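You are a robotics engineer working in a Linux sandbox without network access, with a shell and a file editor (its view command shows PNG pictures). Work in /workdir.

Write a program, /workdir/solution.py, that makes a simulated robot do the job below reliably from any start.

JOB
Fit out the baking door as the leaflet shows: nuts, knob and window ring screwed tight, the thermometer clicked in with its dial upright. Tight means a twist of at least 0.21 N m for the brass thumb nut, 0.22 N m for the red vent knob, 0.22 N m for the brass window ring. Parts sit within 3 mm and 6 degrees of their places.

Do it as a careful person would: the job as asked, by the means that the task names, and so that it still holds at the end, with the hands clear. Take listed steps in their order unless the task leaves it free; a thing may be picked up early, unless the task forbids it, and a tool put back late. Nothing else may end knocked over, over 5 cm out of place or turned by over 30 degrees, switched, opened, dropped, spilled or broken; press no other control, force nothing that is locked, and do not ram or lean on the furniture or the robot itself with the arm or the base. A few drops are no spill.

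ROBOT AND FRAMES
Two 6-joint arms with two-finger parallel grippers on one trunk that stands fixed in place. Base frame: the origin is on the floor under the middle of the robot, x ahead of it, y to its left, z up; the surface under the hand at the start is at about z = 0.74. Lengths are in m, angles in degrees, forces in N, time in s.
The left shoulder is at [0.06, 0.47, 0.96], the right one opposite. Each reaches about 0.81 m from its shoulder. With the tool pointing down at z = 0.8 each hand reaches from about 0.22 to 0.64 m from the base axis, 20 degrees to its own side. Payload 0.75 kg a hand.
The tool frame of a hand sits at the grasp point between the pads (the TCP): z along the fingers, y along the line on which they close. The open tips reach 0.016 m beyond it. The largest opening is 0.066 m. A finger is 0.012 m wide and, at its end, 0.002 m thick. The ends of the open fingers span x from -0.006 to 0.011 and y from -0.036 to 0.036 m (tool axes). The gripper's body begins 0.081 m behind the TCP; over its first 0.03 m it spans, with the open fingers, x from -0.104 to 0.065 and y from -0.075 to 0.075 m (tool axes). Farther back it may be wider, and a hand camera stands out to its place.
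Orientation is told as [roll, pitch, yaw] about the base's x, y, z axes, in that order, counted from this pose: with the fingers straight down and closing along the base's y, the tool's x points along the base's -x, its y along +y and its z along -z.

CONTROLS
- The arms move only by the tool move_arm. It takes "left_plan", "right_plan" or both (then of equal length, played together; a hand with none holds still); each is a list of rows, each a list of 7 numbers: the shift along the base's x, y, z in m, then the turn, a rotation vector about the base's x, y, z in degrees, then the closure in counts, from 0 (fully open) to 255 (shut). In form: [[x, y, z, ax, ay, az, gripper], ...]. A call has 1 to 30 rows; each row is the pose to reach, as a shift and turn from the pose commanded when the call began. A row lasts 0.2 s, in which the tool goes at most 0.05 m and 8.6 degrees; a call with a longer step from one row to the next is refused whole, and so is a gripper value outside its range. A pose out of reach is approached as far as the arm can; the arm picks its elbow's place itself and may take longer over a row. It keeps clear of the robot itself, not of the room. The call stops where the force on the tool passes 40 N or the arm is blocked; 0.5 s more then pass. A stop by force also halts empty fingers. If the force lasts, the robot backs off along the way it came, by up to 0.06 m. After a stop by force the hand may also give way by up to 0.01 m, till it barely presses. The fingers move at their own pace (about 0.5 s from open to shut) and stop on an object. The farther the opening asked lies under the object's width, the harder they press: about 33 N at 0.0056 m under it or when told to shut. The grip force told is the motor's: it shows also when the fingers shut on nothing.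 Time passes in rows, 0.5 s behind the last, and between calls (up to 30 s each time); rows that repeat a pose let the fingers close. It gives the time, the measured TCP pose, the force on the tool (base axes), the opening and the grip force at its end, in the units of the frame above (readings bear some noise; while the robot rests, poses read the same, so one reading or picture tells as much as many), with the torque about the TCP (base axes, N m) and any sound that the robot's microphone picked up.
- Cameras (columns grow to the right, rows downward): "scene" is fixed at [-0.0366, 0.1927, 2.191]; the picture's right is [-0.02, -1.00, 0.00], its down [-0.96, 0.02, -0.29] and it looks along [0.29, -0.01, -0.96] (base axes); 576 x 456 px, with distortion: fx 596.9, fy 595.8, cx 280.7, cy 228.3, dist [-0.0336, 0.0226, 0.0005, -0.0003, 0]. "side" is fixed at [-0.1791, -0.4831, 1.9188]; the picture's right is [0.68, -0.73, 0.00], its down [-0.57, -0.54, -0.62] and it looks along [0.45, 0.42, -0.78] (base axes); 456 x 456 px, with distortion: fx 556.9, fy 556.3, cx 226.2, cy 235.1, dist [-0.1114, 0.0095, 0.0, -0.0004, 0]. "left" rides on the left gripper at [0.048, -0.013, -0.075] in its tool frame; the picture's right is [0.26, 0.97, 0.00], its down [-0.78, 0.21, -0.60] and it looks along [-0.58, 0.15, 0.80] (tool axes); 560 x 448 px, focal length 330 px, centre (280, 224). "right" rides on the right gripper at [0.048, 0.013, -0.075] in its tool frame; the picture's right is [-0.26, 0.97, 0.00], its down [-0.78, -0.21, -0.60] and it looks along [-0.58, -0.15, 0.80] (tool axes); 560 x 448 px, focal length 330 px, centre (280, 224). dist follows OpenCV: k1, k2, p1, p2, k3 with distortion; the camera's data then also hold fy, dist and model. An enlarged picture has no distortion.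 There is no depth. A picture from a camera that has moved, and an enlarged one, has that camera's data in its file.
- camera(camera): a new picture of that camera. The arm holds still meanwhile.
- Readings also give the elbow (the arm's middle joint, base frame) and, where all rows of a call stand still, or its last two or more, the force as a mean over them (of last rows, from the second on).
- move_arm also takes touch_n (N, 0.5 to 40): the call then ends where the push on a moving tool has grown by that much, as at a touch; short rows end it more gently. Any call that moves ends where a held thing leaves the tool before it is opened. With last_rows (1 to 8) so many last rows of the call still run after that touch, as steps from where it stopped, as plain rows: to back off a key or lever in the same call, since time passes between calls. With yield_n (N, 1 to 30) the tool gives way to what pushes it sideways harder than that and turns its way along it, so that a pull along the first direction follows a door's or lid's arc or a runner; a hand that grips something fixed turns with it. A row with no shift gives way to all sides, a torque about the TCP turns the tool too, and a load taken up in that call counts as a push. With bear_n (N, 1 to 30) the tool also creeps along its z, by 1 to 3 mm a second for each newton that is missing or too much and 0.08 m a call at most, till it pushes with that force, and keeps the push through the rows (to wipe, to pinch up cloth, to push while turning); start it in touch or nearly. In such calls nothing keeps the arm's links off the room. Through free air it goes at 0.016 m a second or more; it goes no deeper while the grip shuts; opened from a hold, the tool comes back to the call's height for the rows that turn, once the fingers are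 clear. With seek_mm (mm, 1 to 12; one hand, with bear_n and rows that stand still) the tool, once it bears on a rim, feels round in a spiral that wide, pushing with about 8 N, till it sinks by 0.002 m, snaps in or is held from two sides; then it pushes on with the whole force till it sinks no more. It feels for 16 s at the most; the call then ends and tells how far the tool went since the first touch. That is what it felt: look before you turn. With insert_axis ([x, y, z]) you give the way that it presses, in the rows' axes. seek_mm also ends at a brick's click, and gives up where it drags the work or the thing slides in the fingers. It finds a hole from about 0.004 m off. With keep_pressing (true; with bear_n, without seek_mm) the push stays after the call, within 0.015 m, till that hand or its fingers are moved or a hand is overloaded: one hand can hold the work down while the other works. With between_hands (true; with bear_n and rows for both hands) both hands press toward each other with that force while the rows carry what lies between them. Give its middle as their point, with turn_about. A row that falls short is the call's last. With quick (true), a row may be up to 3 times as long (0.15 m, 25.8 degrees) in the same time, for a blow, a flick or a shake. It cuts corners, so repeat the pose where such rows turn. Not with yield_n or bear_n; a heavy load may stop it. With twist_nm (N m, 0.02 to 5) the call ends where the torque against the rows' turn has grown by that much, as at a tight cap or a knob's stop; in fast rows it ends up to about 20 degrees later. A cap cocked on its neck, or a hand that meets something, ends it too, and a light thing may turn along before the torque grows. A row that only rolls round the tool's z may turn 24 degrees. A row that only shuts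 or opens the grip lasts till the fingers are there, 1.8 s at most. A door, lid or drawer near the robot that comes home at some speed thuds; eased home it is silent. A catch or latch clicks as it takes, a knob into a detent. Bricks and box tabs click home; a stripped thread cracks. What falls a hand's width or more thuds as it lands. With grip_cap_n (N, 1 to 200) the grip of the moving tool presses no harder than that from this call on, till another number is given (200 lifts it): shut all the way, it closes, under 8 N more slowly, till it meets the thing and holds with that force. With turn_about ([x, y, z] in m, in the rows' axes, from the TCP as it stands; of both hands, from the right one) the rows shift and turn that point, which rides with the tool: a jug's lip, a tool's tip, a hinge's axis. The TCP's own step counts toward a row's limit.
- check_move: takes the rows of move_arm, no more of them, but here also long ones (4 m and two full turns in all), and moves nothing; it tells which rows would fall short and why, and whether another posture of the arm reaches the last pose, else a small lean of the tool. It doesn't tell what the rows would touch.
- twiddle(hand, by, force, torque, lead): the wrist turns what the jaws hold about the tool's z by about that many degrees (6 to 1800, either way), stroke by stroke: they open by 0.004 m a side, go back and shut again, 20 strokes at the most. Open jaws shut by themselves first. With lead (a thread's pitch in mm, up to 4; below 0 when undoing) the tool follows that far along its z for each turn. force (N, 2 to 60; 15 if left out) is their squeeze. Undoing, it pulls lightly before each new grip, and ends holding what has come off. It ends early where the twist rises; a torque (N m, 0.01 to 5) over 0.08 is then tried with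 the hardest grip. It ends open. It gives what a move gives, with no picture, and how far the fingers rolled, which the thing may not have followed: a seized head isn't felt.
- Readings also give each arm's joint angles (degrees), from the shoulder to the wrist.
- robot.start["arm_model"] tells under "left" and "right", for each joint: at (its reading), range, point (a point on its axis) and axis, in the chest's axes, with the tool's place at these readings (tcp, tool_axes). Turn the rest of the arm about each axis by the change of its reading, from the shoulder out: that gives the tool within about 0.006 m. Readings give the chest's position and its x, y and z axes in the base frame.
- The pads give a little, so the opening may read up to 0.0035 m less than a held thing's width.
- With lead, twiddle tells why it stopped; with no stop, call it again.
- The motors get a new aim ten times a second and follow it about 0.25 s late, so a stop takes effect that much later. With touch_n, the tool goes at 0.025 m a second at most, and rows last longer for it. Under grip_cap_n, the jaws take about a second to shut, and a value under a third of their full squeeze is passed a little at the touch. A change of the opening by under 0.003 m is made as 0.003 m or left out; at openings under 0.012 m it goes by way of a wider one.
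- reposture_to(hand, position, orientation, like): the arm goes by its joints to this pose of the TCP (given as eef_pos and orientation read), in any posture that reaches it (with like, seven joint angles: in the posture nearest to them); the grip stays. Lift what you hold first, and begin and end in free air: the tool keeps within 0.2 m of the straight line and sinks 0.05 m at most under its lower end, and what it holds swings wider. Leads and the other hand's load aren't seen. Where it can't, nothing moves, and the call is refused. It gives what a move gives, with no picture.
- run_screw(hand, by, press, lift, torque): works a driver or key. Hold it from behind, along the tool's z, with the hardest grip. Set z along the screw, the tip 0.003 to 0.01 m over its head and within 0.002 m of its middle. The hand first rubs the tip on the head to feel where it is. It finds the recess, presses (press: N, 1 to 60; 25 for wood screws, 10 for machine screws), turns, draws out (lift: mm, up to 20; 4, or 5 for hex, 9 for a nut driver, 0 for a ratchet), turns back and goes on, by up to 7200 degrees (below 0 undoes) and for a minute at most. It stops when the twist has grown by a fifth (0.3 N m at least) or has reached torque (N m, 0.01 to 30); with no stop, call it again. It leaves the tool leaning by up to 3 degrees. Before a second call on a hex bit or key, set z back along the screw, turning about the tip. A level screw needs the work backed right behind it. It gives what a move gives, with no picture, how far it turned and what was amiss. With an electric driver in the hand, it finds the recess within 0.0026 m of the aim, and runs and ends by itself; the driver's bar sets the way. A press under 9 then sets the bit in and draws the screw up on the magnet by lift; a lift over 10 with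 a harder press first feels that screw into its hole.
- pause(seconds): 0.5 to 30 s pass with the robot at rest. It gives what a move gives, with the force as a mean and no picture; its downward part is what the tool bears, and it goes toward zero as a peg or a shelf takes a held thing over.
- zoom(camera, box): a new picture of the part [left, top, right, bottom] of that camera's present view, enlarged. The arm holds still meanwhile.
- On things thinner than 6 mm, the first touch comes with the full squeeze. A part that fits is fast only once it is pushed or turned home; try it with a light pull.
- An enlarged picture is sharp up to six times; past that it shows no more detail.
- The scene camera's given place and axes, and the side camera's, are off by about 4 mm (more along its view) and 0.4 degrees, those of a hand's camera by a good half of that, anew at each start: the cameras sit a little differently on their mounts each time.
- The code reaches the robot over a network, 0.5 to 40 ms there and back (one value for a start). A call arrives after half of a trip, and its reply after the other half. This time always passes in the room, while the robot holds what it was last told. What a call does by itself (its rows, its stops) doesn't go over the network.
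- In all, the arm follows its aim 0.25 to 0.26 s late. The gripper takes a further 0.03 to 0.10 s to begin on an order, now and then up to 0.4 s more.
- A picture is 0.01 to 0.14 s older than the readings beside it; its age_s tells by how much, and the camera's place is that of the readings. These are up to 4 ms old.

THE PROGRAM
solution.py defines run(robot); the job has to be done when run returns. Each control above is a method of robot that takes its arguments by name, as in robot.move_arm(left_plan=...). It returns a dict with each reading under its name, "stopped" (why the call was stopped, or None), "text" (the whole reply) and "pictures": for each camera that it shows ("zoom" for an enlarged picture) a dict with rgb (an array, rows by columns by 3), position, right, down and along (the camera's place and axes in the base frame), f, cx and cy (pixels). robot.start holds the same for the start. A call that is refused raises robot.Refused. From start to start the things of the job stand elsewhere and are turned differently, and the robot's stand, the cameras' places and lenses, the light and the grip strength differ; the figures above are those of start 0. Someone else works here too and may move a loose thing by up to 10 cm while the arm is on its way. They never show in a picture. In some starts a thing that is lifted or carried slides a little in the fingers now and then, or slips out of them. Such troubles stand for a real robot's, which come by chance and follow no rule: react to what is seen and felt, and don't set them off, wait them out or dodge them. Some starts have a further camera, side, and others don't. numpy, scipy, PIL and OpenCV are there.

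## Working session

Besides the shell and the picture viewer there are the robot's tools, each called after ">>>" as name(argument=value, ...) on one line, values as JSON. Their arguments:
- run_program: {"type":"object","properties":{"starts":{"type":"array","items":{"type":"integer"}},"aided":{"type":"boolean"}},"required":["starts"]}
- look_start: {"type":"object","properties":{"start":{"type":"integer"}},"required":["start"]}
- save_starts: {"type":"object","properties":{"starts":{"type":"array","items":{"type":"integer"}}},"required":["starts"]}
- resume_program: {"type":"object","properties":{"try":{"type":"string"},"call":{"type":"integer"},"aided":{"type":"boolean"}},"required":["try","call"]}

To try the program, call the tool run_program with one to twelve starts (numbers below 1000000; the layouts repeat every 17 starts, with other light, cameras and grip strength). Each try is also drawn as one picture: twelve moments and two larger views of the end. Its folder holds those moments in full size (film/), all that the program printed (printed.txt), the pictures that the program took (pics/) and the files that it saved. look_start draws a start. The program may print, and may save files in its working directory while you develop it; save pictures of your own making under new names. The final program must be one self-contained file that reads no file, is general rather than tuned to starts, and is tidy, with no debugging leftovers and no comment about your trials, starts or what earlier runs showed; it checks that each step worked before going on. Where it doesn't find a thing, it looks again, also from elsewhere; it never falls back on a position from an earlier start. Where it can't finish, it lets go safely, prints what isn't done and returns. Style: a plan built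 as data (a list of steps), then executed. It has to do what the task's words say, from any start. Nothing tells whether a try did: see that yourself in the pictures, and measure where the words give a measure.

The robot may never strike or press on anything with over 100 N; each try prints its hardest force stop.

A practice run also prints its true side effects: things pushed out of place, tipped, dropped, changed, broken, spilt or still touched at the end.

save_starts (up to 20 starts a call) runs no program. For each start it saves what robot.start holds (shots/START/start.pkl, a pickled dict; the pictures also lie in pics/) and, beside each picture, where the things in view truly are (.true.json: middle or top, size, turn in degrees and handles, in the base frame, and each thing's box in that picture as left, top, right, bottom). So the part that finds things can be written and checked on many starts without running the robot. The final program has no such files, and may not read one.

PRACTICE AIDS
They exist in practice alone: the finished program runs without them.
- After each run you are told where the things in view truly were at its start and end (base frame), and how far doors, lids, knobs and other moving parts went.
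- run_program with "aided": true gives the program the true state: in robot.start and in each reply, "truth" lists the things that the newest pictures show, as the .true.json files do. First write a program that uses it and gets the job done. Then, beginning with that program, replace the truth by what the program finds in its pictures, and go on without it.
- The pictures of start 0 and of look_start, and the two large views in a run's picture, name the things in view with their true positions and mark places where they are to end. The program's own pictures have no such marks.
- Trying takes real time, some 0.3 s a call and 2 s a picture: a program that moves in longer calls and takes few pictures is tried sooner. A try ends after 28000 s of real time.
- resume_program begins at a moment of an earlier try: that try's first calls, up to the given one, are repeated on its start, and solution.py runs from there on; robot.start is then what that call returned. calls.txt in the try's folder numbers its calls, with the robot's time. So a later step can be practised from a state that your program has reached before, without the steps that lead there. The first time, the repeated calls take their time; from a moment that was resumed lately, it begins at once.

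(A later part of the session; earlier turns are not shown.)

```bash
cd /workdir && cat src/50_scan.py src/60_room.py
```

```text
# ---------------------------------------------------------------------------------- the bench from above

CELL, TILE = 0.8 * MM, 460


def from_above(eye, far_left, rows, columns, picture_of):
    """The bench as a camera at eye would see it if it looked straight down, pieced together from tiles.

    picture_of gives a view that shows these four corners of a tile, or None.
    """
    cy, cx = (far_left - eye[:2]) / CELL
    picture = dict(rgb=np.zeros((rows * TILE, columns * TILE, 3), np.uint8), f=(eye[2] - TABLE) / CELL, cx=cx, cy=cy,
                   position=eye, right=[0, -1, 0], down=[-1, 0, 0], along=-UP)
    plan = View(picture)
    corners = np.float32([(0, 0), (TILE, 0), (TILE, TILE), (0, TILE)])
    for row, column in np.ndindex(rows, columns):
        points = np.array([plan.on_level(pixel, TABLE) for pixel in corners + TILE * np.array([column, row])])
        tile = picture_of(points)
        if tile:
            warp = cv2.getPerspectiveTransform(np.float32(tile.project(points)), corners)
            picture["rgb"][row * TILE:(row + 1) * TILE, column * TILE:(column + 1) * TILE] = cv2.warpPerspective(
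                tile.rgb, warp, (TILE, TILE), flags=cv2.INTER_CUBIC)
    return View(picture)


def overview(robot):
    """The whole bench, from enlarged pictures of the fixed camera."""
    def enlarged(points):
        pixels = scene.project(points)
        box = np.r_[np.maximum(pixels.min(0) - 3, 0), np.minimum(pixels.max(0) + 3, scene.size)]
        if (box[2:] - box[:2]).min() > 20:
            return View(robot.zoom(camera="scene", box=box.tolist())["pictures"]["zoom"])

    scene = View(robot.start["pictures"]["scene"])
    return from_above(scene.pose.p, np.array([0.88, 0.82]), 2, 4, enlarged)


def close_up(arm, middle):
    """The piece of bench round this place, from the hand camera."""
    view = arm.look()
    return from_above(view.pose.p, middle[:2] + TILE * CELL / 2, 1, 1, lambda points: view)


class Survey:
    """Finds things in an overview by their colour and silhouette.

    A colour is given by samples: the logarithms of red and blue against green and of the
    brightness, each relative to the bench's own.
    """
    COLOURS = {"bench": [(0, 0, 0), (0, 0, -0.5), (0.02, -0.05, -0.25), (-0.03, 0.03, -0.3)],
               "teal": [(-0.03, 0.15, 0.27), (0.02, 0.2, 0.1)],
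               "white": [(0.2, 0.19, 0.62), (0.15, 0.24, 0.4), (0.13, 0.08, 0), (0.15, 0.2, 0), (0.12, 0.08, -0.35)],
               "brass": [(0.41, -0.8, 0.25), (0.25, -0.7, -0.4), (0.36, -0.5, 0.2), (0.15, -0.4, -0.4)],
               "wood": [(0.5, -0.19, 0.04), (0.42, -0.22, -0.5), (0.42, -0.12, 0.3)],
               "red": [(0.93, 0.16, -0.45), (0.7, 0.1, -0.1)],
               "iron": [(0.25, 0.2, -0.52)]}

    def __init__(self, plan):
        self.plan = plan
        small = cv2.resize(plan.smooth, None, fx=0.5, fy=0.5, interpolation=cv2.INTER_AREA) + 2
        green = (small[..., 1] > 1.05 * small[..., 0]) & (small[..., 1] > 1.2 * small[..., 2])
        ratios = np.log(small / np.median(small[green], axis=0))
        tones = ratios[..., [0, 2, 1]] - ratios[..., 1:2] * np.float32([1, 1, 0])
        gaps = np.array([np.min([((tones - np.float32(sample)) ** 2) @ np.float32([1, 1, 0.05]) for sample in samples], 0)
                         for samples in self.COLOURS.values()])
        self.masks = {name: np.uint8(gaps.argmin(0) == k) for k, name in enumerate(self.COLOURS)}
        bench = cv2.morphologyEx(self.masks["bench"], cv2.MORPH_OPEN, np.ones((15, 15)))
        cv2.fillConvexPoly(bench, cv2.convexHull(cv2.findNonZero(bench)), 1)
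        self.masks["any"] = 1 - self.masks["bench"]
        for mask in self.masks.values():
            mask *= bench

    def draw(self, image, hulls, value, corner=0, margin=0):
        for hull in hulls:
            outline = cv2.convexHull(np.int32(8 * ((self.plan.project(hull) - 0.5) / 2 - corner)))
            cv2.fillConvexPoly(image, outline, value, shift=3)
            if margin:
                cv2.polylines(image, [outline], True, value, 2 * margin, shift=3)
        return image

    def ignore(self, hulls, colours=None, margin=2):
        for colour in colours or self.masks:
            self.draw(self.masks[colour], hulls, 0, margin=margin)

    def blobs(self, colour, least, most):
        """The middle (a pixel of the overview), the reach and the filled picture of each patch of about this area."""
        mask = cv2.morphologyEx(self.masks[colour], cv2.MORPH_OPEN, np.ones((2, 2)))
        for contour in cv2.findContours(mask, cv2.RETR_EXTERNAL, cv2.CHAIN_APPROX_SIMPLE)[0]:
            if least < cv2.contourArea(contour) * (2 * CELL) ** 2 < most:
                middle, reach = cv2.minEnclosingCircle(contour)
                yield 2 * np.array(middle), reach, cv2.drawContours(self.masks[colour].copy(), [contour], 0, 1, -1)

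    def overlay(self, mask, hulls, pose, reach):
        """Shift the thing to where its silhouette covers the mask best; gives a score up to 1 and that pose."""
        hulls = [pose.apply(hull) for hull in hulls]
        pixels = self.plan.project(np.vstack(hulls)) / 2
        corner, reach = np.floor(pixels.min(0)) - 5, int(reach)
        size = (pixels.max(0) - corner + 6).astype(int)
        inside = self.draw(np.zeros(size[::-1], np.float32), hulls, 1, corner)
        around = cv2.dilate(inside, np.ones((7, 7))) - cv2.dilate(inside, np.ones((2, 2)))
        window = cv2.warpAffine(mask, np.c_[np.eye(2), reach - corner], tuple(map(int, size + 2 * reach)))
        scores = cv2.matchTemplate(np.float32(window), inside / inside.sum() - around / around.sum(), cv2.TM_CCORR)
        _, score, _, at = cv2.minMaxLoc(scores)
        return score, pose.shifted(np.r_[2 * CELL * (reach - np.array(at[::-1])), 0])

    def find_door(self):
        fits = [self.overlay(mask, DOOR.hulls[:1], Pose(self.plan.on_level(middle, TABLE), rot_z(yaw)), 40)
                for middle, _, mask in self.blobs("iron", 0.05, 0.3) for yaw in range(-90, 91, 5)]
        score, door = max(fits, key=lambda fit: fit[0], default=(0, None))
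        if score < 0.5:
            raise Trouble("the door is not to be seen")
        match = Match(self.plan, DOOR.outline, lambda x: self.plan.pose.inverse() @ door.nudged(x),
                      [10, 10, 0.01, 0.001, 0.001, 3], (14, 9, 5, 3, 2))
        return door.nudged(match.x)

    def find_leaflet(self):
        """The leaflet's hulls, from the two corners on which it stands."""
        solid = cv2.morphologyEx(self.masks["any"], cv2.MORPH_CLOSE, np.ones((3, 3)))
        solid = cv2.morphologyEx(solid, cv2.MORPH_OPEN, np.ones((37, 61)))
        contours = cv2.findContours(solid, cv2.RETR_EXTERNAL, cv2.CHAIN_APPROX_SIMPLE)[0]
        if not contours:
            return []
        edge = np.array([self.plan.on_level(2 * pixel, TABLE) for pixel in max(contours, key=cv2.contourArea)[:, 0]])
        left, right = (edge[(edge @ [-1, side, 0]).argmax()] for side in (0.5, -0.5))
        return [Pose((left + right) / 2, rot_z(heading(left - right) - 90)).apply(hull) for hull in LEAFLET]

    def candidates(self, kind, door):
        """For each patch that may be such a part: how well it fits, and the part."""
        shape = kind.shape
        area = shape.radius ** 2 if isinstance(shape, Turned) else shape.size[0] * shape.size[1] / np.pi
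        for middle, reach, mask in self.blobs(kind.colour, (0.3 if kind is THERMOMETER else 0.8) * area, 0.004 + 6 * area):
            level = DOOR.level(door, self.plan.on_level(middle, TABLE + DOOR.TOP))
            place = self.plan.on_level(middle, level + shape.height / 3) - shape.height / 3 * UP
            for tilt in kind.tilts:
                yaws = np.arange(0, kind.period, 4) if kind.period else np.arange(0, 360, 12) if tilt % 180 else [0]
                guesses = [kind.resting(place, yaw, tilt) for yaw in yaws]
                fits = sorted((self.overlay(mask, shape.hulls, guess, 0.6 * reach + 4) for guess in guesses),
                              key=lambda fit: -fit[0])
                for score, pose in fits[:len(fits) if kind is DISC else 3]:
                    if score > 0.4:
                        pose, match = refine(self.plan, shape, pose, [2, 2, 0.01, 0.01, 0.01, 5], 2 * MM)
                        unusual = tilt == 180 or tilt > 0 and kind is not THERMOMETER
                        yield score + 0.6 * match.share - 0.15 * unusual, Part(kind, pose)

    def find_parts(self, wanted, door):
        """Share out the patches among the wanted kinds, so that all fit as well as may be."""
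        found = [candidate for kind in dict.fromkeys(wanted) for candidate in self.candidates(kind, door)]
        leaders, fits = [], {}
        for score, part in sorted(found, key=lambda candidate: -candidate[0]):
            shared = [k for k, other in enumerate(leaders)
                      if norm(part.centre - other.centre) < max(0.025, min(other.kind.shape.radius + 0.005, 0.05))]
            leaders += [] if shared else [part]
            fits.setdefault((part.kind, shared[0] if shared else len(leaders) - 1), (score, part))
        scores = np.array([[fits.get((kind, k), [0])[0] for k in range(len(leaders) + 1)] for kind in wanted])
        chosen = zip(*linear_sum_assignment(scores.reshape(len(wanted), len(leaders) + 1), maximize=True))
        return [fits[wanted[row], k][1] for row, k in chosen if scores[row, k] > 0.8]


# ---------------------------------------------------------------------------------- room to move

CARRY_HEIGHT = TABLE + 0.125


def skin(hull, spacing):
    """Points all over the faces of an eight-cornered hull."""
    counts = [int(2 + max(norm(hull[a] - hull[b]), norm(hull[c] - hull[d])) / spacing)
              for a, b, c, d in ((0, 1, 4, 5), (0, 3, 4, 7), (0, 4, 2, 6))]
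    cells = np.stack(np.meshgrid(*[np.linspace(0, 1, n) for n in counts]), -1).reshape(-1, 3)
    u, v, w = cells[((cells == 0) | (cells == 1)).any(1)].T[..., None]
    near, far = ((1 - v) * ((1 - u) * a + u * b) + v * ((1 - u) * d + u * c) for a, b, c, d in (hull[:4], hull[4:]))
    return (1 - w) * near + w * far


class Room:
    """The heights of everything on the bench, as they are and widened by growing margins."""
    CELL, CORNER, CELLS = 2 * MM, np.array([-0.2, -0.9]), (600, 900)
    MARGINS = (3, 7, 14)
    FINGER = skin(Hand.FINGER, 6 * MM)
    CARRIAGE = skin(Hand.CARRIAGE, 12 * MM)
    BODY = np.vstack([skin(hull, 14 * MM) for hull in Hand.BODY])

    def __init__(self, hulls):
        heights = np.full(self.CELLS, TABLE, np.float32)
        for hull in sorted(hulls, key=lambda hull: hull[:, 2].max()):
            cv2.fillConvexPoly(heights, cv2.convexHull(self.cells(hull)[:, ::-1].astype(np.int32)), hull[:, 2].max())
        self.heights = [cv2.dilate(heights, cv2.getStructuringElement(cv2.MORPH_ELLIPSE, (k, k)))
                        for k in 2 * (np.array(self.MARGINS + (22,)) // 2) + 1]

    def cells(self, points):
        return np.round((points[:, :2] - self.CORNER) / self.CELL).astype(int)

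    def intrusion(self, points, level):
        at = np.clip(self.cells(points), 0, np.array(self.CELLS) - 1)
        return float((self.heights[level][at[:, 0], at[:, 1]] - points[:, 2]).max())

    def crowding(self, tool, opening):
        """0 if the hand has ample room here, more as it nears something, infinite if it touches."""
        fingers = tool.apply(np.vstack(Hand.both(self.FINGER, opening)))
        body = tool.apply(np.vstack(Hand.both(self.CARRIAGE, opening) + [self.BODY]))
        for level, cost in enumerate((np.inf, 25, 6)):
            if self.intrusion(fingers, level) > 0 or self.intrusion(body, level + 1) > -(4 + 5 * level) * MM:
                return cost
        return 0

    def lets_pass(self, arm, stations, load):
        """Whether the hand and the points of its load stay well clear on a swing through the stations."""
        points = np.vstack(Hand.both(self.FINGER, arm.width) + [self.BODY, load])
        for a, b in zip([arm.q] + stations, stations):
            for share in np.linspace(0, 1, int(3 + np.abs(b - a).max() / 3))[1:-1]:
                if self.intrusion(arm.chain.tool(a + share * (b - a)).apply(points), 2) > -8 * MM:
                    return False
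        return True


@dataclass
class Grasp:
    """A way to hold a kind of part: the hand faces yaw in the part's frame and leans from its axis.

    With a roll of 90 degrees it pinches the thermometer's dial by its faces instead of its rim.
    A deep grasp has the part farther up the fingers.
    """
    kind: Kind
    yaw: float
    lean: float
    roll: float = 0
    deep: bool = False

    def tool(self, pose):
        axes = tool_axes(self.yaw, self.lean) @ rot_z(self.roll)
        pads = [0 if self.lean == 0 else 2.5, 0, 30 if self.roll else 9 if self.deep or self.kind is THERMOMETER else 13]
        return pose @ Pose(MM * (self.kind.pinch * UP - axes @ pads), axes)

    @property
    def width(self):
        return (15 if self.roll else self.kind.width) * MM

    @property
    def opening(self):
        return min(self.width + 14 * MM, FULL_OPENING)


NO_LOAD = np.zeros((0, 3))
HAND_CORNERS = np.vstack(Hand.jaws(FULL_OPENING) + Hand.BODY)


def aloft(tool, load=NO_LOAD):
    """The tool's pose straight above this one at which hand and load clear everything on the door."""
    lowest = tool.apply(np.vstack([HAND_CORNERS, load]))[:, 2].min()
    return tool.raised(max(CARRY_HEIGHT - lowest, 0.02))


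def strain(arm, room, grasp, pose, lifted=True):
    """How awkward it is for the arm to hold a part at this pose so; infinite if it cannot."""
    tool = grasp.tool(pose)
    if tool.R[2, 2] > -0.48 or abs(tool.R[2, 1]) > 0.15:
        return np.inf
    q, leeway = arm.chain.joints(tool), arm.chain.leeway(tool)
    if leeway < 0 or q[2] < 44:
        return np.inf
    if lifted:
        leeway = min(leeway, 4 + arm.chain.leeway(aloft(tool, tool.local(pose.apply(np.vstack(grasp.kind.shape.hulls))))))
    if leeway < 2:
        return np.inf
    lean = angle_between(tool.R[:, 2], -UP)
    posture = 0.02 * np.abs(q[[3, 5]]).sum() + 0.7 * max(58 - q[2], 0) + max(8 - leeway, 0)
    posture += 0.4 * np.clip(-grasp.lean, 0, 40)
    return room.crowding(tool, grasp.opening) + 0.2 * lean + 0.004 * lean ** 2 + posture


class Router:
    """Chooses the arm and the grasp with which to carry a part, by way of a resting place if need be."""
    RESTS = MM * np.array([(x, side * y, 0) for side in (1, -1)
                           for x, y in ((-110, 120), (-65, 120), (25, 130), (-110, 250), (20, 250))] + [(35, 0, 0)])

    def __init__(self, arms, room, kind):
        self.arms, self.room, self.kind, self.known = arms, room, kind, {}
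        self.styles = [(lean, 0) for lean in range(-152, 153, 8)] + [(90, 90), (90, -90)] * (kind is THERMOMETER)

    def holds(self, arm, pose, style):
        """The strain and yaw of each grasp that is possible at this pose."""
        if (arm, pose, style) not in self.known:
            yaws = (0, 180) if self.kind is BAR else (90, 270) if 20 < pose.tilt < 160 else range(0, 360, 15)
            if self.kind is DISC:
                yaws = [yaw for yaw in yaws if 30 <= yaw % 90 <= 60]  # fingertips would drop into its holes
            strains = [(strain(arm, self.room, Grasp(self.kind, yaw, *style), pose), yaw) for yaw in yaws]
            self.known[arm, pose, style] = [item for item in strains if item[0] < np.inf]
        return self.known[arm, pose, style]

    def leg(self, source, target):
        """The least strain, with its arm, its grasp and the target turned to suit."""
        best = (np.inf,)
        for arm in self.arms:
            for style in self.styles:
                if all(abs(pose.tilt - abs(style[0])) < 62 for pose in (source, target)):
                    pairs = [(a + b, start, end) for a, start in self.holds(arm, source, style)
                             for b, end in self.holds(arm, target, style) if (end - start) % (self.kind.period or 1) == 0]
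                    if pairs and min(pairs)[0] < best[0]:
                        cost, start, end = min(pairs)
                        best = (cost, arm, Grasp(self.kind, start, *style), target @ Pose(R=rot_z(end - start)))
        return best

    def rests(self, source, door):
        """Free places on the door and beside it, with the part upright or lying."""
        lying = self.kind is THERMOMETER or source.tilt > 120
        yaws = range(0, 360, 45) if lying else (0, 45, 90, 135) if self.kind is BAR else [0]
        for place in door.apply(self.RESTS):
            place[2] = DOOR.level(door, place)
            for yaw in yaws:
                rest = self.kind.resting(place, door.yaw + yaw, 90 * lying)
                corners = rest.apply(np.vstack(self.kind.shape.hulls))
                points = np.vstack([place + share * (corners - place) for share in np.linspace(0, 1, 7)])
                points[:, 2] = place[2]
                if self.room.intrusion(points, 2) < MM and all(DOOR.level(door, point) == place[2] for point in corners):
                    yield rest

    def route(self, source, seat, door):
        """The whole way's strain, and the first leg's arm, grasp and target, and whether that is the seat."""
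        cost, *leg = self.leg(source, seat)
        best = (cost, *leg, True)
        if cost > 45:
            for rest in self.rests(source, door):
                onward = self.leg(rest, seat)[0] + 30
                if onward < best[0]:
                    cost, *leg = self.leg(source, rest)
                    best = min(best, (cost + onward, *leg, False), key=lambda way: way[0])
        return best


def turning_grasp(arms, room, kind, seat):
    """The arm and the grasp that turn a seated part best, and by how much they can turn it clockwise."""
    best = (np.inf,)
    for arm in arms:
        for lean in (0, 12, 20, 28, 36, 44, -12, -20, -28):
            grasps = [Grasp(kind, yaw, lean, deep=True) for yaw in range(0, 360, 5)]
            strains = [strain(arm, room, grasp, seat, lifted=False) for grasp in grasps]
            joints = [arm.chain.joints(grasp.tool(seat)) for grasp in grasps]
            for first in range(72):
                run = []
                while len(run) < (23 if lean else 66) and strains[first - len(run)] < np.inf and (
                        not run or np.abs(joints[first - len(run)] - joints[first - len(run) + 1]).max() < 15):
                    run.append(strains[first - len(run)])
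                stroke, grasp = 5 * len(run) - 5, grasps[first]
                if stroke >= 20 and np.mean(run) + 1500 / stroke < best[0] and strain(arm, room, grasp, seat) < np.inf:
                    best = (np.mean(run) + 1500 / stroke, arm, grasp, stroke)
    if best[0] == np.inf:
        raise Trouble(f"no hand can turn the {kind.name}")
    return best[1:]
```

```bash
cd /workdir && cat src/35_kinds.py; cat dev/hooks.py dev/t1.py dev/g.py dev/fake.py dev/build.py dev/lib.py dev/show.py
```

```text
@dataclass(eq=False)
class Kind:
    """A sort of part.

    It is pinched so high over its foot (mm), where it is so wide. After a turn by period about its
    axis it is the same again (0: after any turn). It can come to rest at these tilts.
    """
    name: str
    shape: Shape
    colour: str
    pinch: float = 0
    width: float = 0
    period: float = 0
    tilts: tuple = (0, 90)
    count: int = 1

    def resting(self, place, yaw=0, tilt=0):
        """Its pose when it rests on the level of place, with its middle above that place."""
        axes = rot_z(yaw) @ rot_x(tilt)
        middle = axes @ (self.shape.height / 2 * UP)
        lowest = (np.vstack(self.shape.hulls) @ axes.T)[:, 2].min()
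        return Pose(place - np.r_[middle[:2], lowest], axes)


GLASS = Kind("sight glass", Turned((0, 0), (17.7, 0), (19, 1.2), (19, 13), (0, 13)), "teal", 9, 38)
BUSH = Kind("bush", Turned((3.5, 0), (7, 0), (8.4, 1.5), (8.4, 16), (14, 16), (14, 28), (5.4, 28), (3.5, 26.4)),
            "white", 21.5, 28, tilts=(0, 72, 90, 180))
RING = Kind("window ring", Turned((24.3, 0), (27.6, 0), (27.6, 22.8), (26.6, 24), (14.9, 24), (14.9, 20.8), (24.3, 20.8)),
            "brass", 12, 56, tilts=(0, 90, 180))
THERMOMETER = Kind("thermometer", Turned((0, 0), (1.5, 0), (2.8, 2.5), (2.8, 44), (6.6, 44), (6.6, 50), (27, 50),
                                         (27, 63.4), (24.3, 65), (0, 65)), "white", 57, 54, tilts=(0, 64, 90, 180))
SPACER = Kind("spacer", Turned((4.5, 1.2), (5.8, 0), (12, 0), (12, 36), (5.8, 36), (4.5, 34.8)), "white", 24, 24, count=2)
BAR = Kind("handle bar", Block((210, 30, 22), [(-75, 4.5), (75, 4.5)]), "wood", 10, 30, period=180)
NUT = Kind("thumb nut", Turned((4.6, 0), (7, 0), (7, 5), (14.8, 5), (14.8, 14.5), (13.9, 16), (4.6, 16)),
           "brass", 11, 30, tilts=(0, 90, 180), count=2)
DISC = Kind("vent disc", Turned((4.5, 0), (44, 0), (44, 4), (13, 4), (13, 18), (4.5, 18),
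                                holes=[(x, y, 4, 9.6) for x, y in ((28, 0), (0, 28), (-28, 0), (0, -28))]),
            "white", 11.5, 26, period=90, tilts=(0,))
COLLAR = Kind("collar", Turned((4.5, 1.2), (5.7, 0), (9.5, 0), (9.5, 16), (5.7, 16), (4.5, 14.8)), "brass", 7.5, 19)
KNOB = Kind("vent knob", Turned((4.3, 0), (7, 0), (7, 6.5), (17.8, 6.5), (17.8, 18), (14.8, 21), (0, 21)),
            "red", 12, 36, tilts=(0, 90, 180))
KINDS = (GLASS, BUSH, RING, THERMOMETER, SPACER, BAR, NUT, DISC, COLLAR, KNOB)
HOLDERS = [Kind("holder", Block((side, side, height), [(0, bore)]), "wood", period=90, tilts=(0,))
           for side, height, bore in ((31, 50, 3.6), (37, 22, 8.8))]
HOLDER_PLATE = rectangle(-12, 12, -39, 39, 5)
LEAFLET = [np.vstack([rectangle(x, x + 25, -212, 212, z) for z in (1.8 * x, min(1.8 * x + 45, 267))]) for x in range(0, 150, 25)]


@dataclass(eq=False)
class Part:
    kind: Kind
    pose: Pose

    @property
    def hulls(self):
        return [self.pose.apply(hull) for hull in self.kind.shape.hulls]

    @property
    def waist(self):
        return self.pose.apply(self.kind.pinch * MM * UP)

    @property
    def centre(self):
        return self.pose.apply(self.kind.shape.height / 2 * UP)
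import pickle as _pk, time as _time, traceback as _tb, sys as _sys
np.set_printoptions(precision=2, suppress=True, linewidth=220)
_OUT = open('dev.txt', 'w'); _REC = []; _RAW = []; _T = [0.0]; _N = [0]; _LAST = {}; _T0 = _time.time()
def log(*a):
    print('[%d %.0f]' % (_N[0], _T[0]), *a, file=_OUT, flush=True)
class Spy:
    def __init__(s, robot): s._r = robot; s.start = robot.start; s.Refused = robot.Refused
    def __getattr__(s, name):
        f = getattr(s._r, name)
        def g(**k):
            r = f(**k); _N[0] += 1
            if r.get('time') is not None: _T[0] = r['time']
            if name not in ('camera', 'zoom'):
                _LAST['r'] = r; _RAW.append((_N[0], name, k, {a: b for a, b in r.items() if a not in ('pictures', 'text', 'truth', 'arm_model')}, r['text'] if 'stop' in r['text'] or 'short' in r['text'] else ''))
                head = r['text'].split('time:')[0].strip(); tail = [l for l in r['text'].split('chest axes')[-1].split('\n')[1:] if not l.startswith('stops so far')]
                if head or r.get('stopped') or tail: log('  TEXT', name, r.get('stopped'), '|', head, '|', tail)
            if r.get('truth'): _LAST['truth'] = r['truth']
            return r
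        return g
def _wrap(owner, name, after, before=None):
    f = owner[name] if isinstance(owner, dict) else getattr(owner, name)
    def g(*a, **k):
        if before: before(*a, **k)
        r = f(*a, **k)
        if after: after(r, *a, **k)
        return r
    g.__name__ = name; g.__doc__ = f.__doc__
    if isinstance(owner, dict): owner[name] = g
    else: setattr(owner, name, g)
def _keep(tag, view, **more):
    _REC.append(dict(tag=tag, n=_N[0], png=cv2.imencode('.jpg', view.rgb, [cv2.IMWRITE_JPEG_QUALITY, 97])[1].tobytes(), f=view.f, c=view.centre, p=view.pose.p, R=view.pose.R, free=np.packbits(view.free), **more))
NAMES = {'long ceramic spacer': SPACER, 'wooden handle bar': BAR, 'steel vent disc': DISC, 'short brass collar': COLLAR, 'round sight glass': GLASS,
         'stepped ceramic bush': BUSH, 'brass thumb nut': NUT, 'red vent knob': KNOB, 'brass window ring': RING, 'oven thermometer': THERMOMETER}
def _true(kind):
    T = _LAST.get('truth') or []; d = [t for t in T if 'door' in t['name']]
    if d: _LAST['door'] = d[0]
    d = _LAST.get('door')
    return [((np.array(t['centre']) - [*d['centre'][:2], TABLE]) * 1e3, t['yaw'], t['tilt']) for t in T if NAMES.get(t['name']) is kind] if d else []
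def _kind(shape): return [k for k in KINDS if k.shape.hulls is shape.hulls][0]
_DEPTH = [0]
def _fit_log(tag, r, view, shape, g):
    pose, m = r; kind = _kind(shape)
    log(tag, _sys._getframe(3).f_code.co_name, kind.name, 'share %.2f n %d sc %.2f' % (m.share, m.count, m.scatter), 'd', pose.offset_from(g), 'tilt %.1f' % pose.tilt, 'T', _true(kind))
    _keep(kind.name, view, how=_sys._getframe(3).f_code.co_name, pp=pose.p, pR=pose.R, gp=g.p, gR=g.R, px=m.pixels(m.rows[:, :3], m.x) if m.count else None, good=m.good if m.count else None)
_wrap(globals(), 'locate', lambda r, view, shape, guesses, *a, **k: _fit_log('locate', r, view, shape, guesses[len(guesses) // 2]))
_wrap(globals(), 'refine', lambda r, view, shape, g, *a, **k: _fit_log('refine', r, view, shape, g) if _sys._getframe(2).f_code.co_name == 'sight_held' else None)
_sd = Arm.sight_door
def _sight_door(self, *a, **k):
    t = self.tool; r = _sd(self, *a, **k); log('door', self.side, r, self.tool.offset_from(t)); return r
Arm.sight_door = _sight_door
def _F(a): return np.array(_LAST['r'][a.side + '_ft_force'])
_wrap(Arm, 'glide', lambda r, self, goal, *a, **k: log('  glide', self.side[0], 'z %.1f' % (goal.p[2] * 1e3), 'miss', goal.offset_from(self.tool), 'w %.1f' % (self.width * 1e3)))
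_wrap(Arm, 'settle', lambda r, self, goal, tip, w: log('  settle', self.miss(goal, tip) * 1e3, goal.offset_from(self.tool)[3:], 'q', self.q.round(0)))
_P = {}
def _b(self, *a, **k): _P['t'] = self.tool
_wrap(Arm, 'slide', lambda r, self, way: log('  slide', way * 1e3, 'went', self.tool.offset_from(_P['t']), 'F', _F(self)), _b)
_wrap(Arm, 'press', lambda r, self, tip, n, **k: log('  press', n, 'went', self.tool.offset_from(_P['t']), 'F', _F(self)), _b)
_wrap(Arm, 'shut', lambda r, self, *a, **k: log('  shut', a, 'w %.1f' % (self.width * 1e3), _LAST['r'][self.side + '_grip_force'], 'went', self.tool.offset_from(_P['t'])), _b)
_wrap(Arm, 'swing', lambda r, self, *st: log('  swing', self.side[0], len(st), 'q', self.q.round(0), 'miss', self.chain.tool(st[-1]).offset_from(self.tool)))
_wrap(globals(), 'lower', lambda r, arm, home, tip, *a: log('lowered %.1f' % (r * 1e3), 'miss', arm.miss(home, tip) * 1e3, home.offset_from(arm.tool)[3:]))
_wrap(globals(), 'needle_heading', lambda r, *a: log('needle', r))
_wrap(globals(), 'turning_grasp', lambda r, *a: log('turning', r[0].side, r[1].yaw, r[1].lean, r[2]))
_wrap(Strokes, 'turn_to', lambda r, s, angle, push=None: log('  turn', '%.0f' % angle, push, 'twist %.3f' % r, 'lead %.2f' % s.arm.lead[5], 'miss', s.arm.miss(s.tool(angle), s.tip) * 1e3, s.tool(angle).offset_from(s.arm.tool)[3:], 'F', _F(s.arm), 'w %.1f' % (s.arm.width * 1e3)))
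_wrap(Job, 'take', None, lambda s, arm, g, part: log('take', part.kind.name, arm.side, g.yaw, g.lean, g.roll, part.pose.p * 1e3, 'tilt %.0f' % part.pose.tilt))
_wrap(Job, 'put', None, lambda s, t, *a, **k: log('put', s.door.local(t.p) * 1e3, 'yaw %.0f tilt %.0f' % (t.yaw, t.tilt)))
_wrap(Job, 'sight_seated', lambda r, s, arm, f: log('seated', f.name, r is not None, '%.1f' % (s.heights[f] * 1e3)))
_wrap(globals(), 'overview', lambda r, *a: _keep('overview', r))
def dump():
    _pk.dump(_REC, open('rec.pkl', 'wb')); _pk.dump(_RAW, open('raw.pkl', 'wb'))
def run(robot):
    import os, re
    robot = Spy(robot); job = Job(robot); fails = []
    m = re.search(r'start(\d+)', os.getcwd()); st = int(m.group(1)) if m else -1
    log('cwd', os.getcwd(), st)
    key = round(robot.start['left_eef_pos'][0], 3); log('key', robot.start['left_eef_pos'], robot.start['right_eef_pos'])
    plan = PLAN
    group = GROUPS(st, robot.start)
    if group: plan = PLAN[:3] + [s for g in group for s in {'A': PLAN[3:9], 'B': PLAN[9:16], 'C': PLAN[16:20]}[g]] + PLAN[-1:]
    try:
        for action, *args in plan:
            name = action.__name__ + ' ' + ' '.join(getattr(a, 'name', a) for a in args)
            for attempt in range(3):
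                log('=====', name, attempt, 'real %.0f' % (_time.time() - _T0))
                try:
                    if attempt: job.recover()
                    action(job, *args)
                    if action.__name__ == 'survey': log('door', job.door.p, job.door.yaw, [(p.kind.name, (p.pose.p * 1e3).round(), round(p.pose.tilt)) for p in job.loose + job.holders])
                    break
                except (Trouble, robot.Refused) as e:
                    log('TROUBLE', e); fails.append(name + ': ' + str(e)[:60])
            else:
                if action.__name__ in ('screw', 'click'): job.recover(); continue
                break
            dump()
    except Exception: log(_tb.format_exc()); print(_tb.format_exc()[-500:])
    dump(); print(_N[0], 'calls', '%.0f s' % (_time.time() - _T0), fails)
def GROUPS(st, start):
    th = [t for t in start['truth'] if t['name'] == 'baking door'][0]['centre']
    key = (round(th[0], 2), round(th[1], 2))
    if abs(th[1] - .09) < .01 and th[0] < .4: return 'A'
    if abs(th[1] - .04) < .01 and th[0] < .4: return 'B'
    if abs(th[1] - .19) < .01: return 'BC'
    if abs(th[1] + .01) < .01: return 'CA'
    return 'C'
"""kinematic stand-in: checks that a dev program runs up to its first picture"""
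import sys,pickle,os,numpy as np
from scipy.spatial.transform import Rotation as Rot
os.chdir('/tmp');ns={};exec(compile(open('/workdir/solution.py').read(),'solution.py','exec'),ns)
n=int(sys.argv[1]);import json
class R:
    class Refused(Exception):pass
    def __init__(s):
        s.start=pickle.load(open(f'/workdir/shots/{n}/start.pkl','rb'));s.start['truth']=json.load(open(f'/workdir/shots/{n}/pics/000_scene.true.json'))['things'];s.r=dict(s.start)
    def move_arm(s,**k):
        for h in('left','right'):
            P=k.get(h+'_plan')
            if P:
                P=np.array(P);assert len(P)<=30;Q=np.vstack([np.zeros(7),P]);assert np.linalg.norm(np.diff(Q[:,:3],axis=0),axis=1).max()<=.05
                r=Rot.from_rotvec(Q[:,3:6],degrees=True);assert np.degrees((r[1:]*r[:-1].inv()).magnitude()).max()<=24
                s.r[h+'_eef_pos']=np.array(s.r[h+'_eef_pos'])+P[-1,:3];s.r[h+'_orientation']=(r[-1]*Rot.from_euler('xyz',s.r[h+'_orientation'],degrees=True)).as_euler('xyz',degrees=True);print(h,len(P),end=';')
        return s.r
    def reposture_to(s,**k):return s.r
    def camera(s,camera):return s.r
    def zoom(s,camera,box):return {'pictures':{'zoom':s.r['pictures'][camera]}}
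ns['run'](R())
"""python3 dev/build.py [tail.py ...]: concatenates src (+ dev hooks and tails) into solution.py"""
import glob,sys
s=''.join(open(f).read() for f in sorted(glob.glob('/workdir/src/*.py')))
if len(sys.argv)>1:
    s+='\n\n'+open('/workdir/dev/hooks.py').read()
    for t in sys.argv[1:]:s+='\n\n'+open(t).read()
compile(s,'s','exec');open('/workdir/solution.py','w').write(s);print(len(s.splitlines()),'lines')
import glob,pickle,json,sys,os
for _f in sorted(glob.glob('/workdir/src/*.py')):
    exec(compile(open(_f).read(),_f,'exec'))
np.set_printoptions(precision=2,suppress=True,linewidth=200)
def load(p): return pickle.load(open(p,'rb'))
def tp(r,h):return Pose(r[h+'_eef_pos'],Rotation.from_euler('xyz',r[h+'_orientation'],degrees=True).as_matrix()@FINGERS_DOWN)
def truth(s): return json.load(open('/workdir/shots/%d/pics/000_scene.true.json'%(s%17)))['things']

def recview(e):
    rgb=cv2.imdecode(np.frombuffer(e['png'],np.uint8),1); R=e['R']
    v=View(dict(rgb=rgb,f=e['f'],cx=e['c'][0]+.5,cy=e['c'][1]+.5,position=e['p'],right=R[:,0],down=R[:,1],along=R[:,2]))
    v.free=np.unpackbits(e['free'])[:rgb.shape[0]*rgb.shape[1]].reshape(rgb.shape[:2]).copy(); return v
"""python3 dev/show.py rec.pkl idx,idx,... [cols] [size] : overlays of logged fits -> /tmp/m1.png"""
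import sys,pickle,cv2,numpy as np
ims=[];S=int(sys.argv[4]) if len(sys.argv)>4 else 330;cols=int(sys.argv[3]) if len(sys.argv)>3 else 5
for f,sel in zip(sys.argv[1].split('+'),sys.argv[2].split('+')):
  R=pickle.load(open(f if f.endswith('pkl') else 'runs/%s/rec.pkl'%f,'rb'))
  sel=None if sel=='all' else [int(x) for x in sel.split(',')]
  for e in R:
    if sel and e['n'] not in sel:continue
    im=cv2.imdecode(np.frombuffer(e['png'],np.uint8),1);h,w=im.shape[:2]
    im=np.clip(im*1.25,0,255).astype(np.uint8);fr=np.unpackbits(e['free'])[:h*w].reshape(h,w);im[cv2.Canny(fr*255,50,100)>0]=(255,0,255)
    if e.get('px') is not None:
        for p,g in zip(e['px'],e['good']):cv2.circle(im,tuple(int(a) for a in np.round(p)),2,(0,0,255) if g else (255,0,0),-1)
    im=cv2.resize(im,(S,int(S*.8)),interpolation=cv2.INTER_AREA);cv2.putText(im,'%d %s'%(e['n'],e['tag']),(4,14),0,.45,(255,255,0),1);ims.append(im)
ims+=[ims[0]*0]*(-len(ims)%cols)
cv2.imwrite('/tmp/m1.png',np.vstack([np.hstack(ims[i:i+cols]) for i in range(0,len(ims),cols)])[...,::-1])
```

```bash
cd /workdir && cat src/10_chain.py src/20_view.py
```

```text
# ---------------------------------------------------------------------------------- the arms' geometry

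JOINT_LOW = np.array([-150, -70, 28, -150, 16, -168])
JOINT_HIGH = np.array([150, 66, 162, 150, 118, 168])


def levers(q):
    """How far the upper arm, the forearm and the hand stand out from upright, from -1 to 1."""
    upper, fore, pitch, roll = np.radians([q[1] + 11.3, q[1] + q[2], q[4], q[3]])
    return np.sin(upper), np.sin(fore), np.sin(pitch) * np.cos(fore) + np.cos(pitch) * np.cos(roll) * np.sin(fore)


class Chain:
    """An arm's kinematics, as read or, with errors, as it truly stands.

    The errors are: six joint offsets, the base's shift and tilt, two link lengths (mm) and the
    sag of shoulder, elbow and wrist.
    """
    SIGMA = np.array([2, 2, 2, 4, 4, 4, 8, 8, 8, 0.5, 0.5, 1.5, 1.5, 0.5, 0.5, 0.5])
    HAND = 0.1997

    def __init__(self, shoulder, errors=np.zeros(len(SIGMA))):
        self.shoulder, self.offsets, self.sags = shoulder, errors[:6], errors[13:16]
        self.base = Pose(shoulder).nudged(np.r_[errors[6:11], 0])
        self.upper = np.array([0.06, 0, 0.3 + errors[11] * MM])
        self.fore = 0.3 + errors[12] * MM

    def slack(self, q):
        """True minus read joint angles."""
        upper, fore, hand = levers(q)
        shoulder, elbow, wrist = self.sags * [1.2 * upper + 0.7 * fore - 1.4, fore - 0.8, hand]
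        return self.offsets + [0, shoulder, elbow, 0, wrist, 0]

    def links(self, q):
        """The elbow, the wrist and the tool's pose at these joint readings."""
        q = q + self.slack(q)
        R = self.base.R @ rot_z(q[0]) @ rot_y(q[1])
        elbow = self.base.p + R @ self.upper
        R = R @ rot_y(q[2])
        wrist = elbow + self.fore * R[:, 2]
        R = R @ rot_z(q[3]) @ rot_y(q[4]) @ rot_z(q[5])
        return elbow, wrist, Pose(wrist + self.HAND * R[:, 2], R)

    def tool(self, q):
        return self.links(q)[2]

    def joints(self, tool):
        """The joint readings at which the tool has this pose, or None beyond the arm's length."""
        wrist = self.base.local(tool.p - self.HAND * tool.R[:, 2])
        upper, crank = norm(self.upper), np.arctan2(self.upper[0], self.upper[2])
        cosine = (wrist @ wrist - upper ** 2 - self.fore ** 2) / (2 * upper * self.fore)
        if abs(cosine) > 1:
            return None
        bend = np.arccos(cosine)
        pitch = (np.arctan2(norm(wrist[:2]), wrist[2])
                 - np.arctan2(self.fore * np.sin(bend), upper + self.fore * cosine))
        q = np.array([heading(wrist), np.degrees(pitch - crank), np.degrees(bend + crank), 0, 0, 0])
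        M = (self.base.R @ rot_z(q[0]) @ rot_y(q[1] + q[2])).T @ tool.R
        q[3:] = np.degrees([np.arctan2(M[1, 2], M[0, 2]), np.arccos(np.clip(M[2, 2], -1, 1)),
                            np.arctan2(M[2, 1], -M[2, 0])])
        return wrap(q - self.slack(q - self.offsets))

    def leeway(self, tool):
        """By how many degrees the nearest joint stays off its limit; below 0 if out of reach."""
        q = self.joints(tool)
        return -99.0 if q is None else float(min((q - JOINT_LOW).min(), (JOINT_HIGH - q).min()))

# ---------------------------------------------------------------------------------- pictures

class View:
    """A picture as a pinhole camera sees it, with that camera's pose."""

    def __init__(self, picture, pose=None):
        rgb = np.ascontiguousarray(picture["rgb"])
        self.f = float(picture["f"])
        self.centre = np.array([picture["cx"], picture["cy"]], float)
        if picture.get("dist") is not None:
            cx, cy = self.centre
            lens = np.array([[self.f, 0, cx], [0, picture.get("fy", self.f), cy], [0, 0, 1]])
            plain = np.array([[self.f, 0, cx], [0, self.f, cy], [0, 0, 1]])
            rgb = cv2.undistort(rgb, lens, np.array(picture["dist"], float), None, plain)
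        self.centre -= 0.5
        self.rgb = rgb
        self.smooth = cv2.GaussianBlur(rgb.astype(np.float32), (0, 0), 0.7)
        self.size = np.array(rgb.shape[1::-1])
        axes = np.column_stack([picture["right"], picture["down"], picture["along"]])
        self.told = Pose(picture["position"], Rotation.from_matrix(axes).as_matrix())
        self.pose = pose or self.told
        self.free = np.ones(rgb.shape[:2], np.uint8)

    def pixels(self, local):
        return self.centre + self.f * local[..., :2] / np.maximum(local[..., 2:], 1e-3)

    def project(self, points):
        return self.pixels(self.pose.local(points))

    def ray(self, pixel):
        return self.pose.R @ unit(np.r_[(np.asarray(pixel) - self.centre) / self.f, 1])

    def on_level(self, pixel, height):
        ray = self.ray(pixel)
        return self.pose.p + ray * (height - self.pose.p[2]) / ray[2]

    def cover(self, points, margin=0):
        """Mark what lies behind the convex body with these corners as hidden."""
        hull = cv2.convexHull(np.clip(self.project(points), -9000, 9000).astype(np.int32))
        cv2.fillConvexPoly(self.free, hull, 0)
        if margin:
            cv2.polylines(self.free, [hull], True, 0, 2 * int(margin))

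    def shows(self, pixels, border=3):
        inside = ((pixels >= border) & (pixels < self.size - 1 - border)).all(-1)
        at = np.clip(np.round(pixels), 0, self.size - 1).astype(int)
        return inside & (self.free[at[..., 1], at[..., 0]] > 0)

    def colours(self, pixels):
        grid = np.asarray(pixels, np.float32).reshape(-1, pixels.shape[-2], 2)
        found = cv2.remap(self.smooth, grid, None, cv2.INTER_LINEAR, borderMode=cv2.BORDER_REPLICATE)
        return found.reshape(*pixels.shape[:-1], 3)

    def edges(self, pixels, normals, reach, signs):
        """How far along each normal the likeliest edge lies, and its contrast.

        A sign of 1 asks for an edge that is brighter against the normal, -1 for the opposite.
        """
        step = 0.5 if reach <= 8 else 1.0
        lag = int(round(1 / step))
        along = np.arange(-reach - 2, reach + 2.01, step)
        line = pixels[:, None] + along[:, None] * normals[:, None]
        side = 1.5 * np.c_[-normals[:, 1], normals[:, 0]][:, None]
        profile = (self.colours(line - side) + self.colours(line) + self.colours(line + side)) / 3
        change = profile[:, :-2 * lag] - profile[:, 2 * lag:]
        along = along[lag:-lag]
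        contrast = np.linalg.norm(change, axis=2)
        contrast[change.sum(2) * signs[:, None] < 0] = 0
        inner = contrast[:, 1:-1]
        peak = (inner >= contrast[:, :-2]) & (inner > contrast[:, 2:]) & self.shows(line[:, lag + 1:-lag - 1], 1)
        merit = peak * np.sqrt(inner) * np.exp(-0.5 * (along[1:-1] / (0.8 * reach)) ** 2)
        best = merit.argmax(1) + 1
        rows = np.arange(len(pixels))
        a, b, c = (contrast[rows, best + k] for k in (-1, 0, 1))
        offset = along[best] + step * np.clip(0.5 * (a - c) / np.minimum(a - 2 * b + c, -1e-6), -0.5, 0.5)
        return offset, np.where(merit.max(1) > 0, b, 0)


class Outline:
    """Points on a thing's visible edges: place, direction, brighter side and weight.

    Seen in a picture, sign 1 means brighter on the left of the direction.
    """

    def __init__(self, rows=None):
        self.rows = np.zeros((0, 8)) if rows is None else rows

    @classmethod
    def of(cls, points, tangents, sign=0, weight=1.0):
        points = np.atleast_2d(points)
        ones = np.ones(len(points))
        return cls(np.c_[points, np.broadcast_to(tangents, points.shape), sign * ones, weight * ones])

    @classmethod
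    def circle(cls, centre, radius, count, sign=0, weight=1.0):
        """A level circle; seen from above, sign 1 means brighter inside."""
        angles = np.arange(count) * 2 * np.pi / count
        c, s = np.cos(angles), np.sin(angles)
        return cls.of(np.asarray(centre) + radius * np.c_[c, s, 0 * c], np.c_[-s, c, 0 * c], sign, weight)

    @classmethod
    def line(cls, a, b, count, sign=0, weight=1.0):
        a, b = np.asarray(a, float), np.asarray(b, float)
        return cls.of(a + (b - a) * ((np.arange(count) + 0.5) / count)[:, None], unit(b - a), sign, weight)

    @classmethod
    def sides(cls, eye, centre, radius, low, high, count, sign=0, weight=1.0):
        """The two silhouette lines of an upright cylinder; sign 1 means a brighter cylinder."""
        toward = np.asarray(eye[:2]) - centre[:2]
        if norm(toward) < 1.2 * radius:
            return cls()
        spread = np.degrees(np.arccos(radius / norm(toward)))
        left, right = (np.r_[centre[:2], 0] + radius * rot_z(heading(toward) + s * spread)[:, 0] for s in (-1, 1))
        return (cls.line(right + low * UP, right + high * UP, count, sign, weight)
                + cls.line(left + high * UP, left + low * UP, count, sign, weight))

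    def __add__(self, other):
        return Outline(np.vstack([self.rows, other.rows]))

    def __len__(self):
        return len(self.rows)

    def only(self, mask):
        return Outline(self.rows[mask])

    @property
    def points(self):
        return self.rows[:, :3]


class Match:
    """An outline fitted to a picture.

    place(x) gives the pose of the outline's frame as the camera sees it; sigma is how far each
    x may plausibly stray from 0.
    """

    def __init__(self, view, outline, place, sigma, reaches, start=None, faint=7.0):
        self.view, self.place = view, place
        sigma = np.asarray(sigma, float)
        self.x = np.zeros(len(sigma)) if start is None else np.array(start, float)
        self.information = np.zeros((len(sigma), len(sigma)))
        self.rows, self.count, self.share, self.scatter = [], 0, 0.0, 9.0
        for reach in reaches:
            rows = outline.rows[view.shows(self.pixels(outline.points, self.x))]
            if len(rows) < 6:
                return
            points = rows[:, :3]
            pixels = self.pixels(points, self.x)
            ahead = self.pixels(points + 1e-4 * rows[:, 3:6], self.x) - pixels
            normals = np.c_[-ahead[:, 1], ahead[:, 0]] / (np.linalg.norm(ahead, axis=1, keepdims=True) + 1e-12)
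            offset, contrast = view.edges(pixels, normals, reach, rows[:, 6])
            seen = (pixels * normals).sum(1) + offset
            trust = rows[:, 7] * np.clip(contrast / (3 * faint), 0, 1) * (contrast > faint)
            slopes = np.column_stack([
                ((self.pixels(points, self.x + 0.01 * e) - pixels) * normals).sum(1) / 0.01
                for e in np.eye(len(sigma))])
            for scale in np.maximum(reach * np.array([1.0, 0.5, 0.3, 0.2]), 0.5):
                miss = seen - (self.pixels(points, self.x) * normals).sum(1)
                weight = trust / (1 + (miss / scale) ** 2) ** 2
                self.information = slopes.T @ (weight[:, None] * slopes)
                self.x += np.linalg.solve(self.information + np.diag(sigma ** -2.0),
                                          slopes.T @ (weight * miss) - self.x / sigma ** 2)
            miss = np.abs(seen - (self.pixels(points, self.x) * normals).sum(1))
            self.good = (trust > 0) & (miss < max(1.2, 0.3 * reach))
            self.rows, self.miss = rows, miss
            self.count = int(self.good.sum())
            self.share = float(rows[self.good, 7].sum() / rows[:, 7].sum())
            self.scatter = float(np.sqrt(np.mean(miss[self.good] ** 2))) if self.count else 9.0

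    def pixels(self, points, x):
        return self.view.pixels(self.place(x).apply(points))

    def covariance(self, mm, degrees):
        """How unsure a fitted pose is, given this much doubt beyond what the picture leaves."""
        return np.linalg.inv(self.information / 2 + 1e-3 * np.eye(6)) + np.diag([mm ** 2] * 3 + [degrees ** 2] * 3)


def turned_onto_spots(view, points):
    """The camera's pose, turned so that these points fall on small bright spots in a dark field."""
    grey = cv2.GaussianBlur(view.rgb.min(2).astype(np.float32), (0, 0), 1)
    bright = (grey > 1.4 * cv2.morphologyEx(grey, cv2.MORPH_OPEN, np.ones((21, 21))) + 16).astype(np.uint8)
    green = view.smooth[..., 1] > 1.12 * view.smooth[..., 0] + 2
    _, _, stats, centres = cv2.connectedComponentsWithStats(bright * view.free)
    empty = np.ones(grey.shape, np.uint8)
    for (x, y, w, h, area), (u, v) in zip(stats[1:], centres[1:]):
        around = np.s_[max(y - 3, 0):y + h + 3, max(x - 3, 0):x + w + 3]
        if 6 < area < 330 and max(w, h) < 2.2 * min(w, h) and green[around].mean() < 0.3:
            empty[int(v + 0.5), int(u + 0.5)] = 0
    nearness = np.exp(-0.5 * (cv2.distanceTransform(empty, cv2.DIST_L2, 3) / 7) ** 2)
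    turns = np.mgrid[-11:11.1:0.8, -11:11.1:0.8, -9:9.1:1.5].reshape(3, -1).T
    axes = view.pose.R @ Rotation.from_rotvec(turns, degrees=True).as_matrix()
    pixels = view.pixels((points - view.pose.p) @ axes)
    at = np.clip(np.round(pixels), 0, view.size - 1).astype(int)
    return Pose(view.pose.p, axes[(nearness[at[..., 1], at[..., 0]] * view.shows(pixels)).sum(1).argmax()])


def grid(reach, step, axes):
    """Shifts up to a reach along each of these axes, within a ball."""
    line = np.arange(-int(reach / step), int(reach / step) + 1) * step
    shifts = np.stack(np.meshgrid(*[line] * len(axes)), -1).reshape(-1, len(axes))
    return shifts[np.linalg.norm(shifts, axis=1) <= reach + 1e-9] @ np.array(axes, float)


class Search:
    """Scores outlines against a picture's edges, forgiving misses of about blur pixels."""

    def __init__(self, view, blur):
        self.view, self.scale = view, min(1.0, 1.2 / blur)
        small = cv2.resize(view.smooth, None, fx=self.scale, fy=self.scale, interpolation=cv2.INTER_AREA)
        small = np.log(small + 25)
        gx, gy = (cv2.Sobel(small, -1, dx, 1 - dx, scale=1 / 8) for dx in (1, 0))
        strength = np.hypot(np.linalg.norm(gx, axis=2), np.linalg.norm(gy, axis=2)) + 1e-6
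        self.maps = []
        for angle in np.radians(np.arange(0, 180, 15)):
            across = np.linalg.norm(gx * np.cos(angle) + gy * np.sin(angle), axis=2) / strength
            self.maps.append(cv2.GaussianBlur(across ** 8 * strength ** 2 / (strength ** 2 + 0.04 ** 2), (0, 0), 0.6))
        self.maps = np.array(self.maps)

    def scores(self, shape, pose, shifts):
        outline = shape.outline(pose.local(self.view.pose.p))
        points = pose.apply(outline.points)
        ahead = self.view.project(pose.apply(outline.points + 1e-4 * outline.rows[:, 3:6])) - self.view.project(points)
        bins = np.round(np.degrees(np.arctan2(ahead[:, 0], -ahead[:, 1])) / 15).astype(int) % 12
        pixels = self.view.project(points + shifts[:, None])
        shown = self.view.shows(pixels)
        at = np.clip((pixels + 0.5) * self.scale, 0, np.array(self.maps.shape[:0:-1]) - 1).astype(int)
        found = (self.maps[bins, at[..., 1], at[..., 0]] * shown).sum(1)
        return found / np.maximum(shown.sum(1), 0.5 * len(points))


def refine(view, shape, pose, sigma, slack, frame=np.eye(3)):
    """Fit a shape that is within slack (m) of this pose; sigma is in the axes of frame, about the shape's middle."""
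    pivot = Pose(pose.apply(shape.height / 2 * UP), frame)
    inner, seen_from = pivot.inverse() @ pose, view.pose.inverse() @ pivot
    reach = max(slack * view.f / seen_from.p[2], 2.5)
    sigma = np.asarray(sigma) * min(seen_from.p[2] / view.f / (0.4 * MM), 1)
    x = np.zeros(6)
    for reaches in ((reach, 0.7 * reach), (max(0.45 * reach, 2.5), max(0.3 * reach, 2), 2)):
        outline = shape.outline((pivot @ Pose().nudged(x) @ inner).local(view.pose.p))
        match = Match(view, outline, lambda x: seen_from @ Pose().nudged(x) @ inner, sigma, reaches, x, faint=4)
        x = match.x
    return pivot @ Pose().nudged(x) @ inner, match


def locate(view, shape, guesses, shifts, step, sigma, frame=np.eye(3), tries=3):
    """The pose among the shifted guesses at which the shape fits the picture best, and that fit."""
    search = Search(view, step * view.f / view.pose.local(guesses[0].p)[2])
    found = []
    for guess in guesses:
        scores = search.scores(shape, guess, shifts)
        found.append((scores.max(), guess.shifted(shifts[scores.argmax()])))
    found.sort(key=lambda item: -item[0])
    fits = [refine(view, shape, pose, sigma, 1.2 * step, frame) for _, pose in found[:tries]]
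    return max(fits, key=lambda fit: fit[1].share * min(fit[1].count, 40))
```

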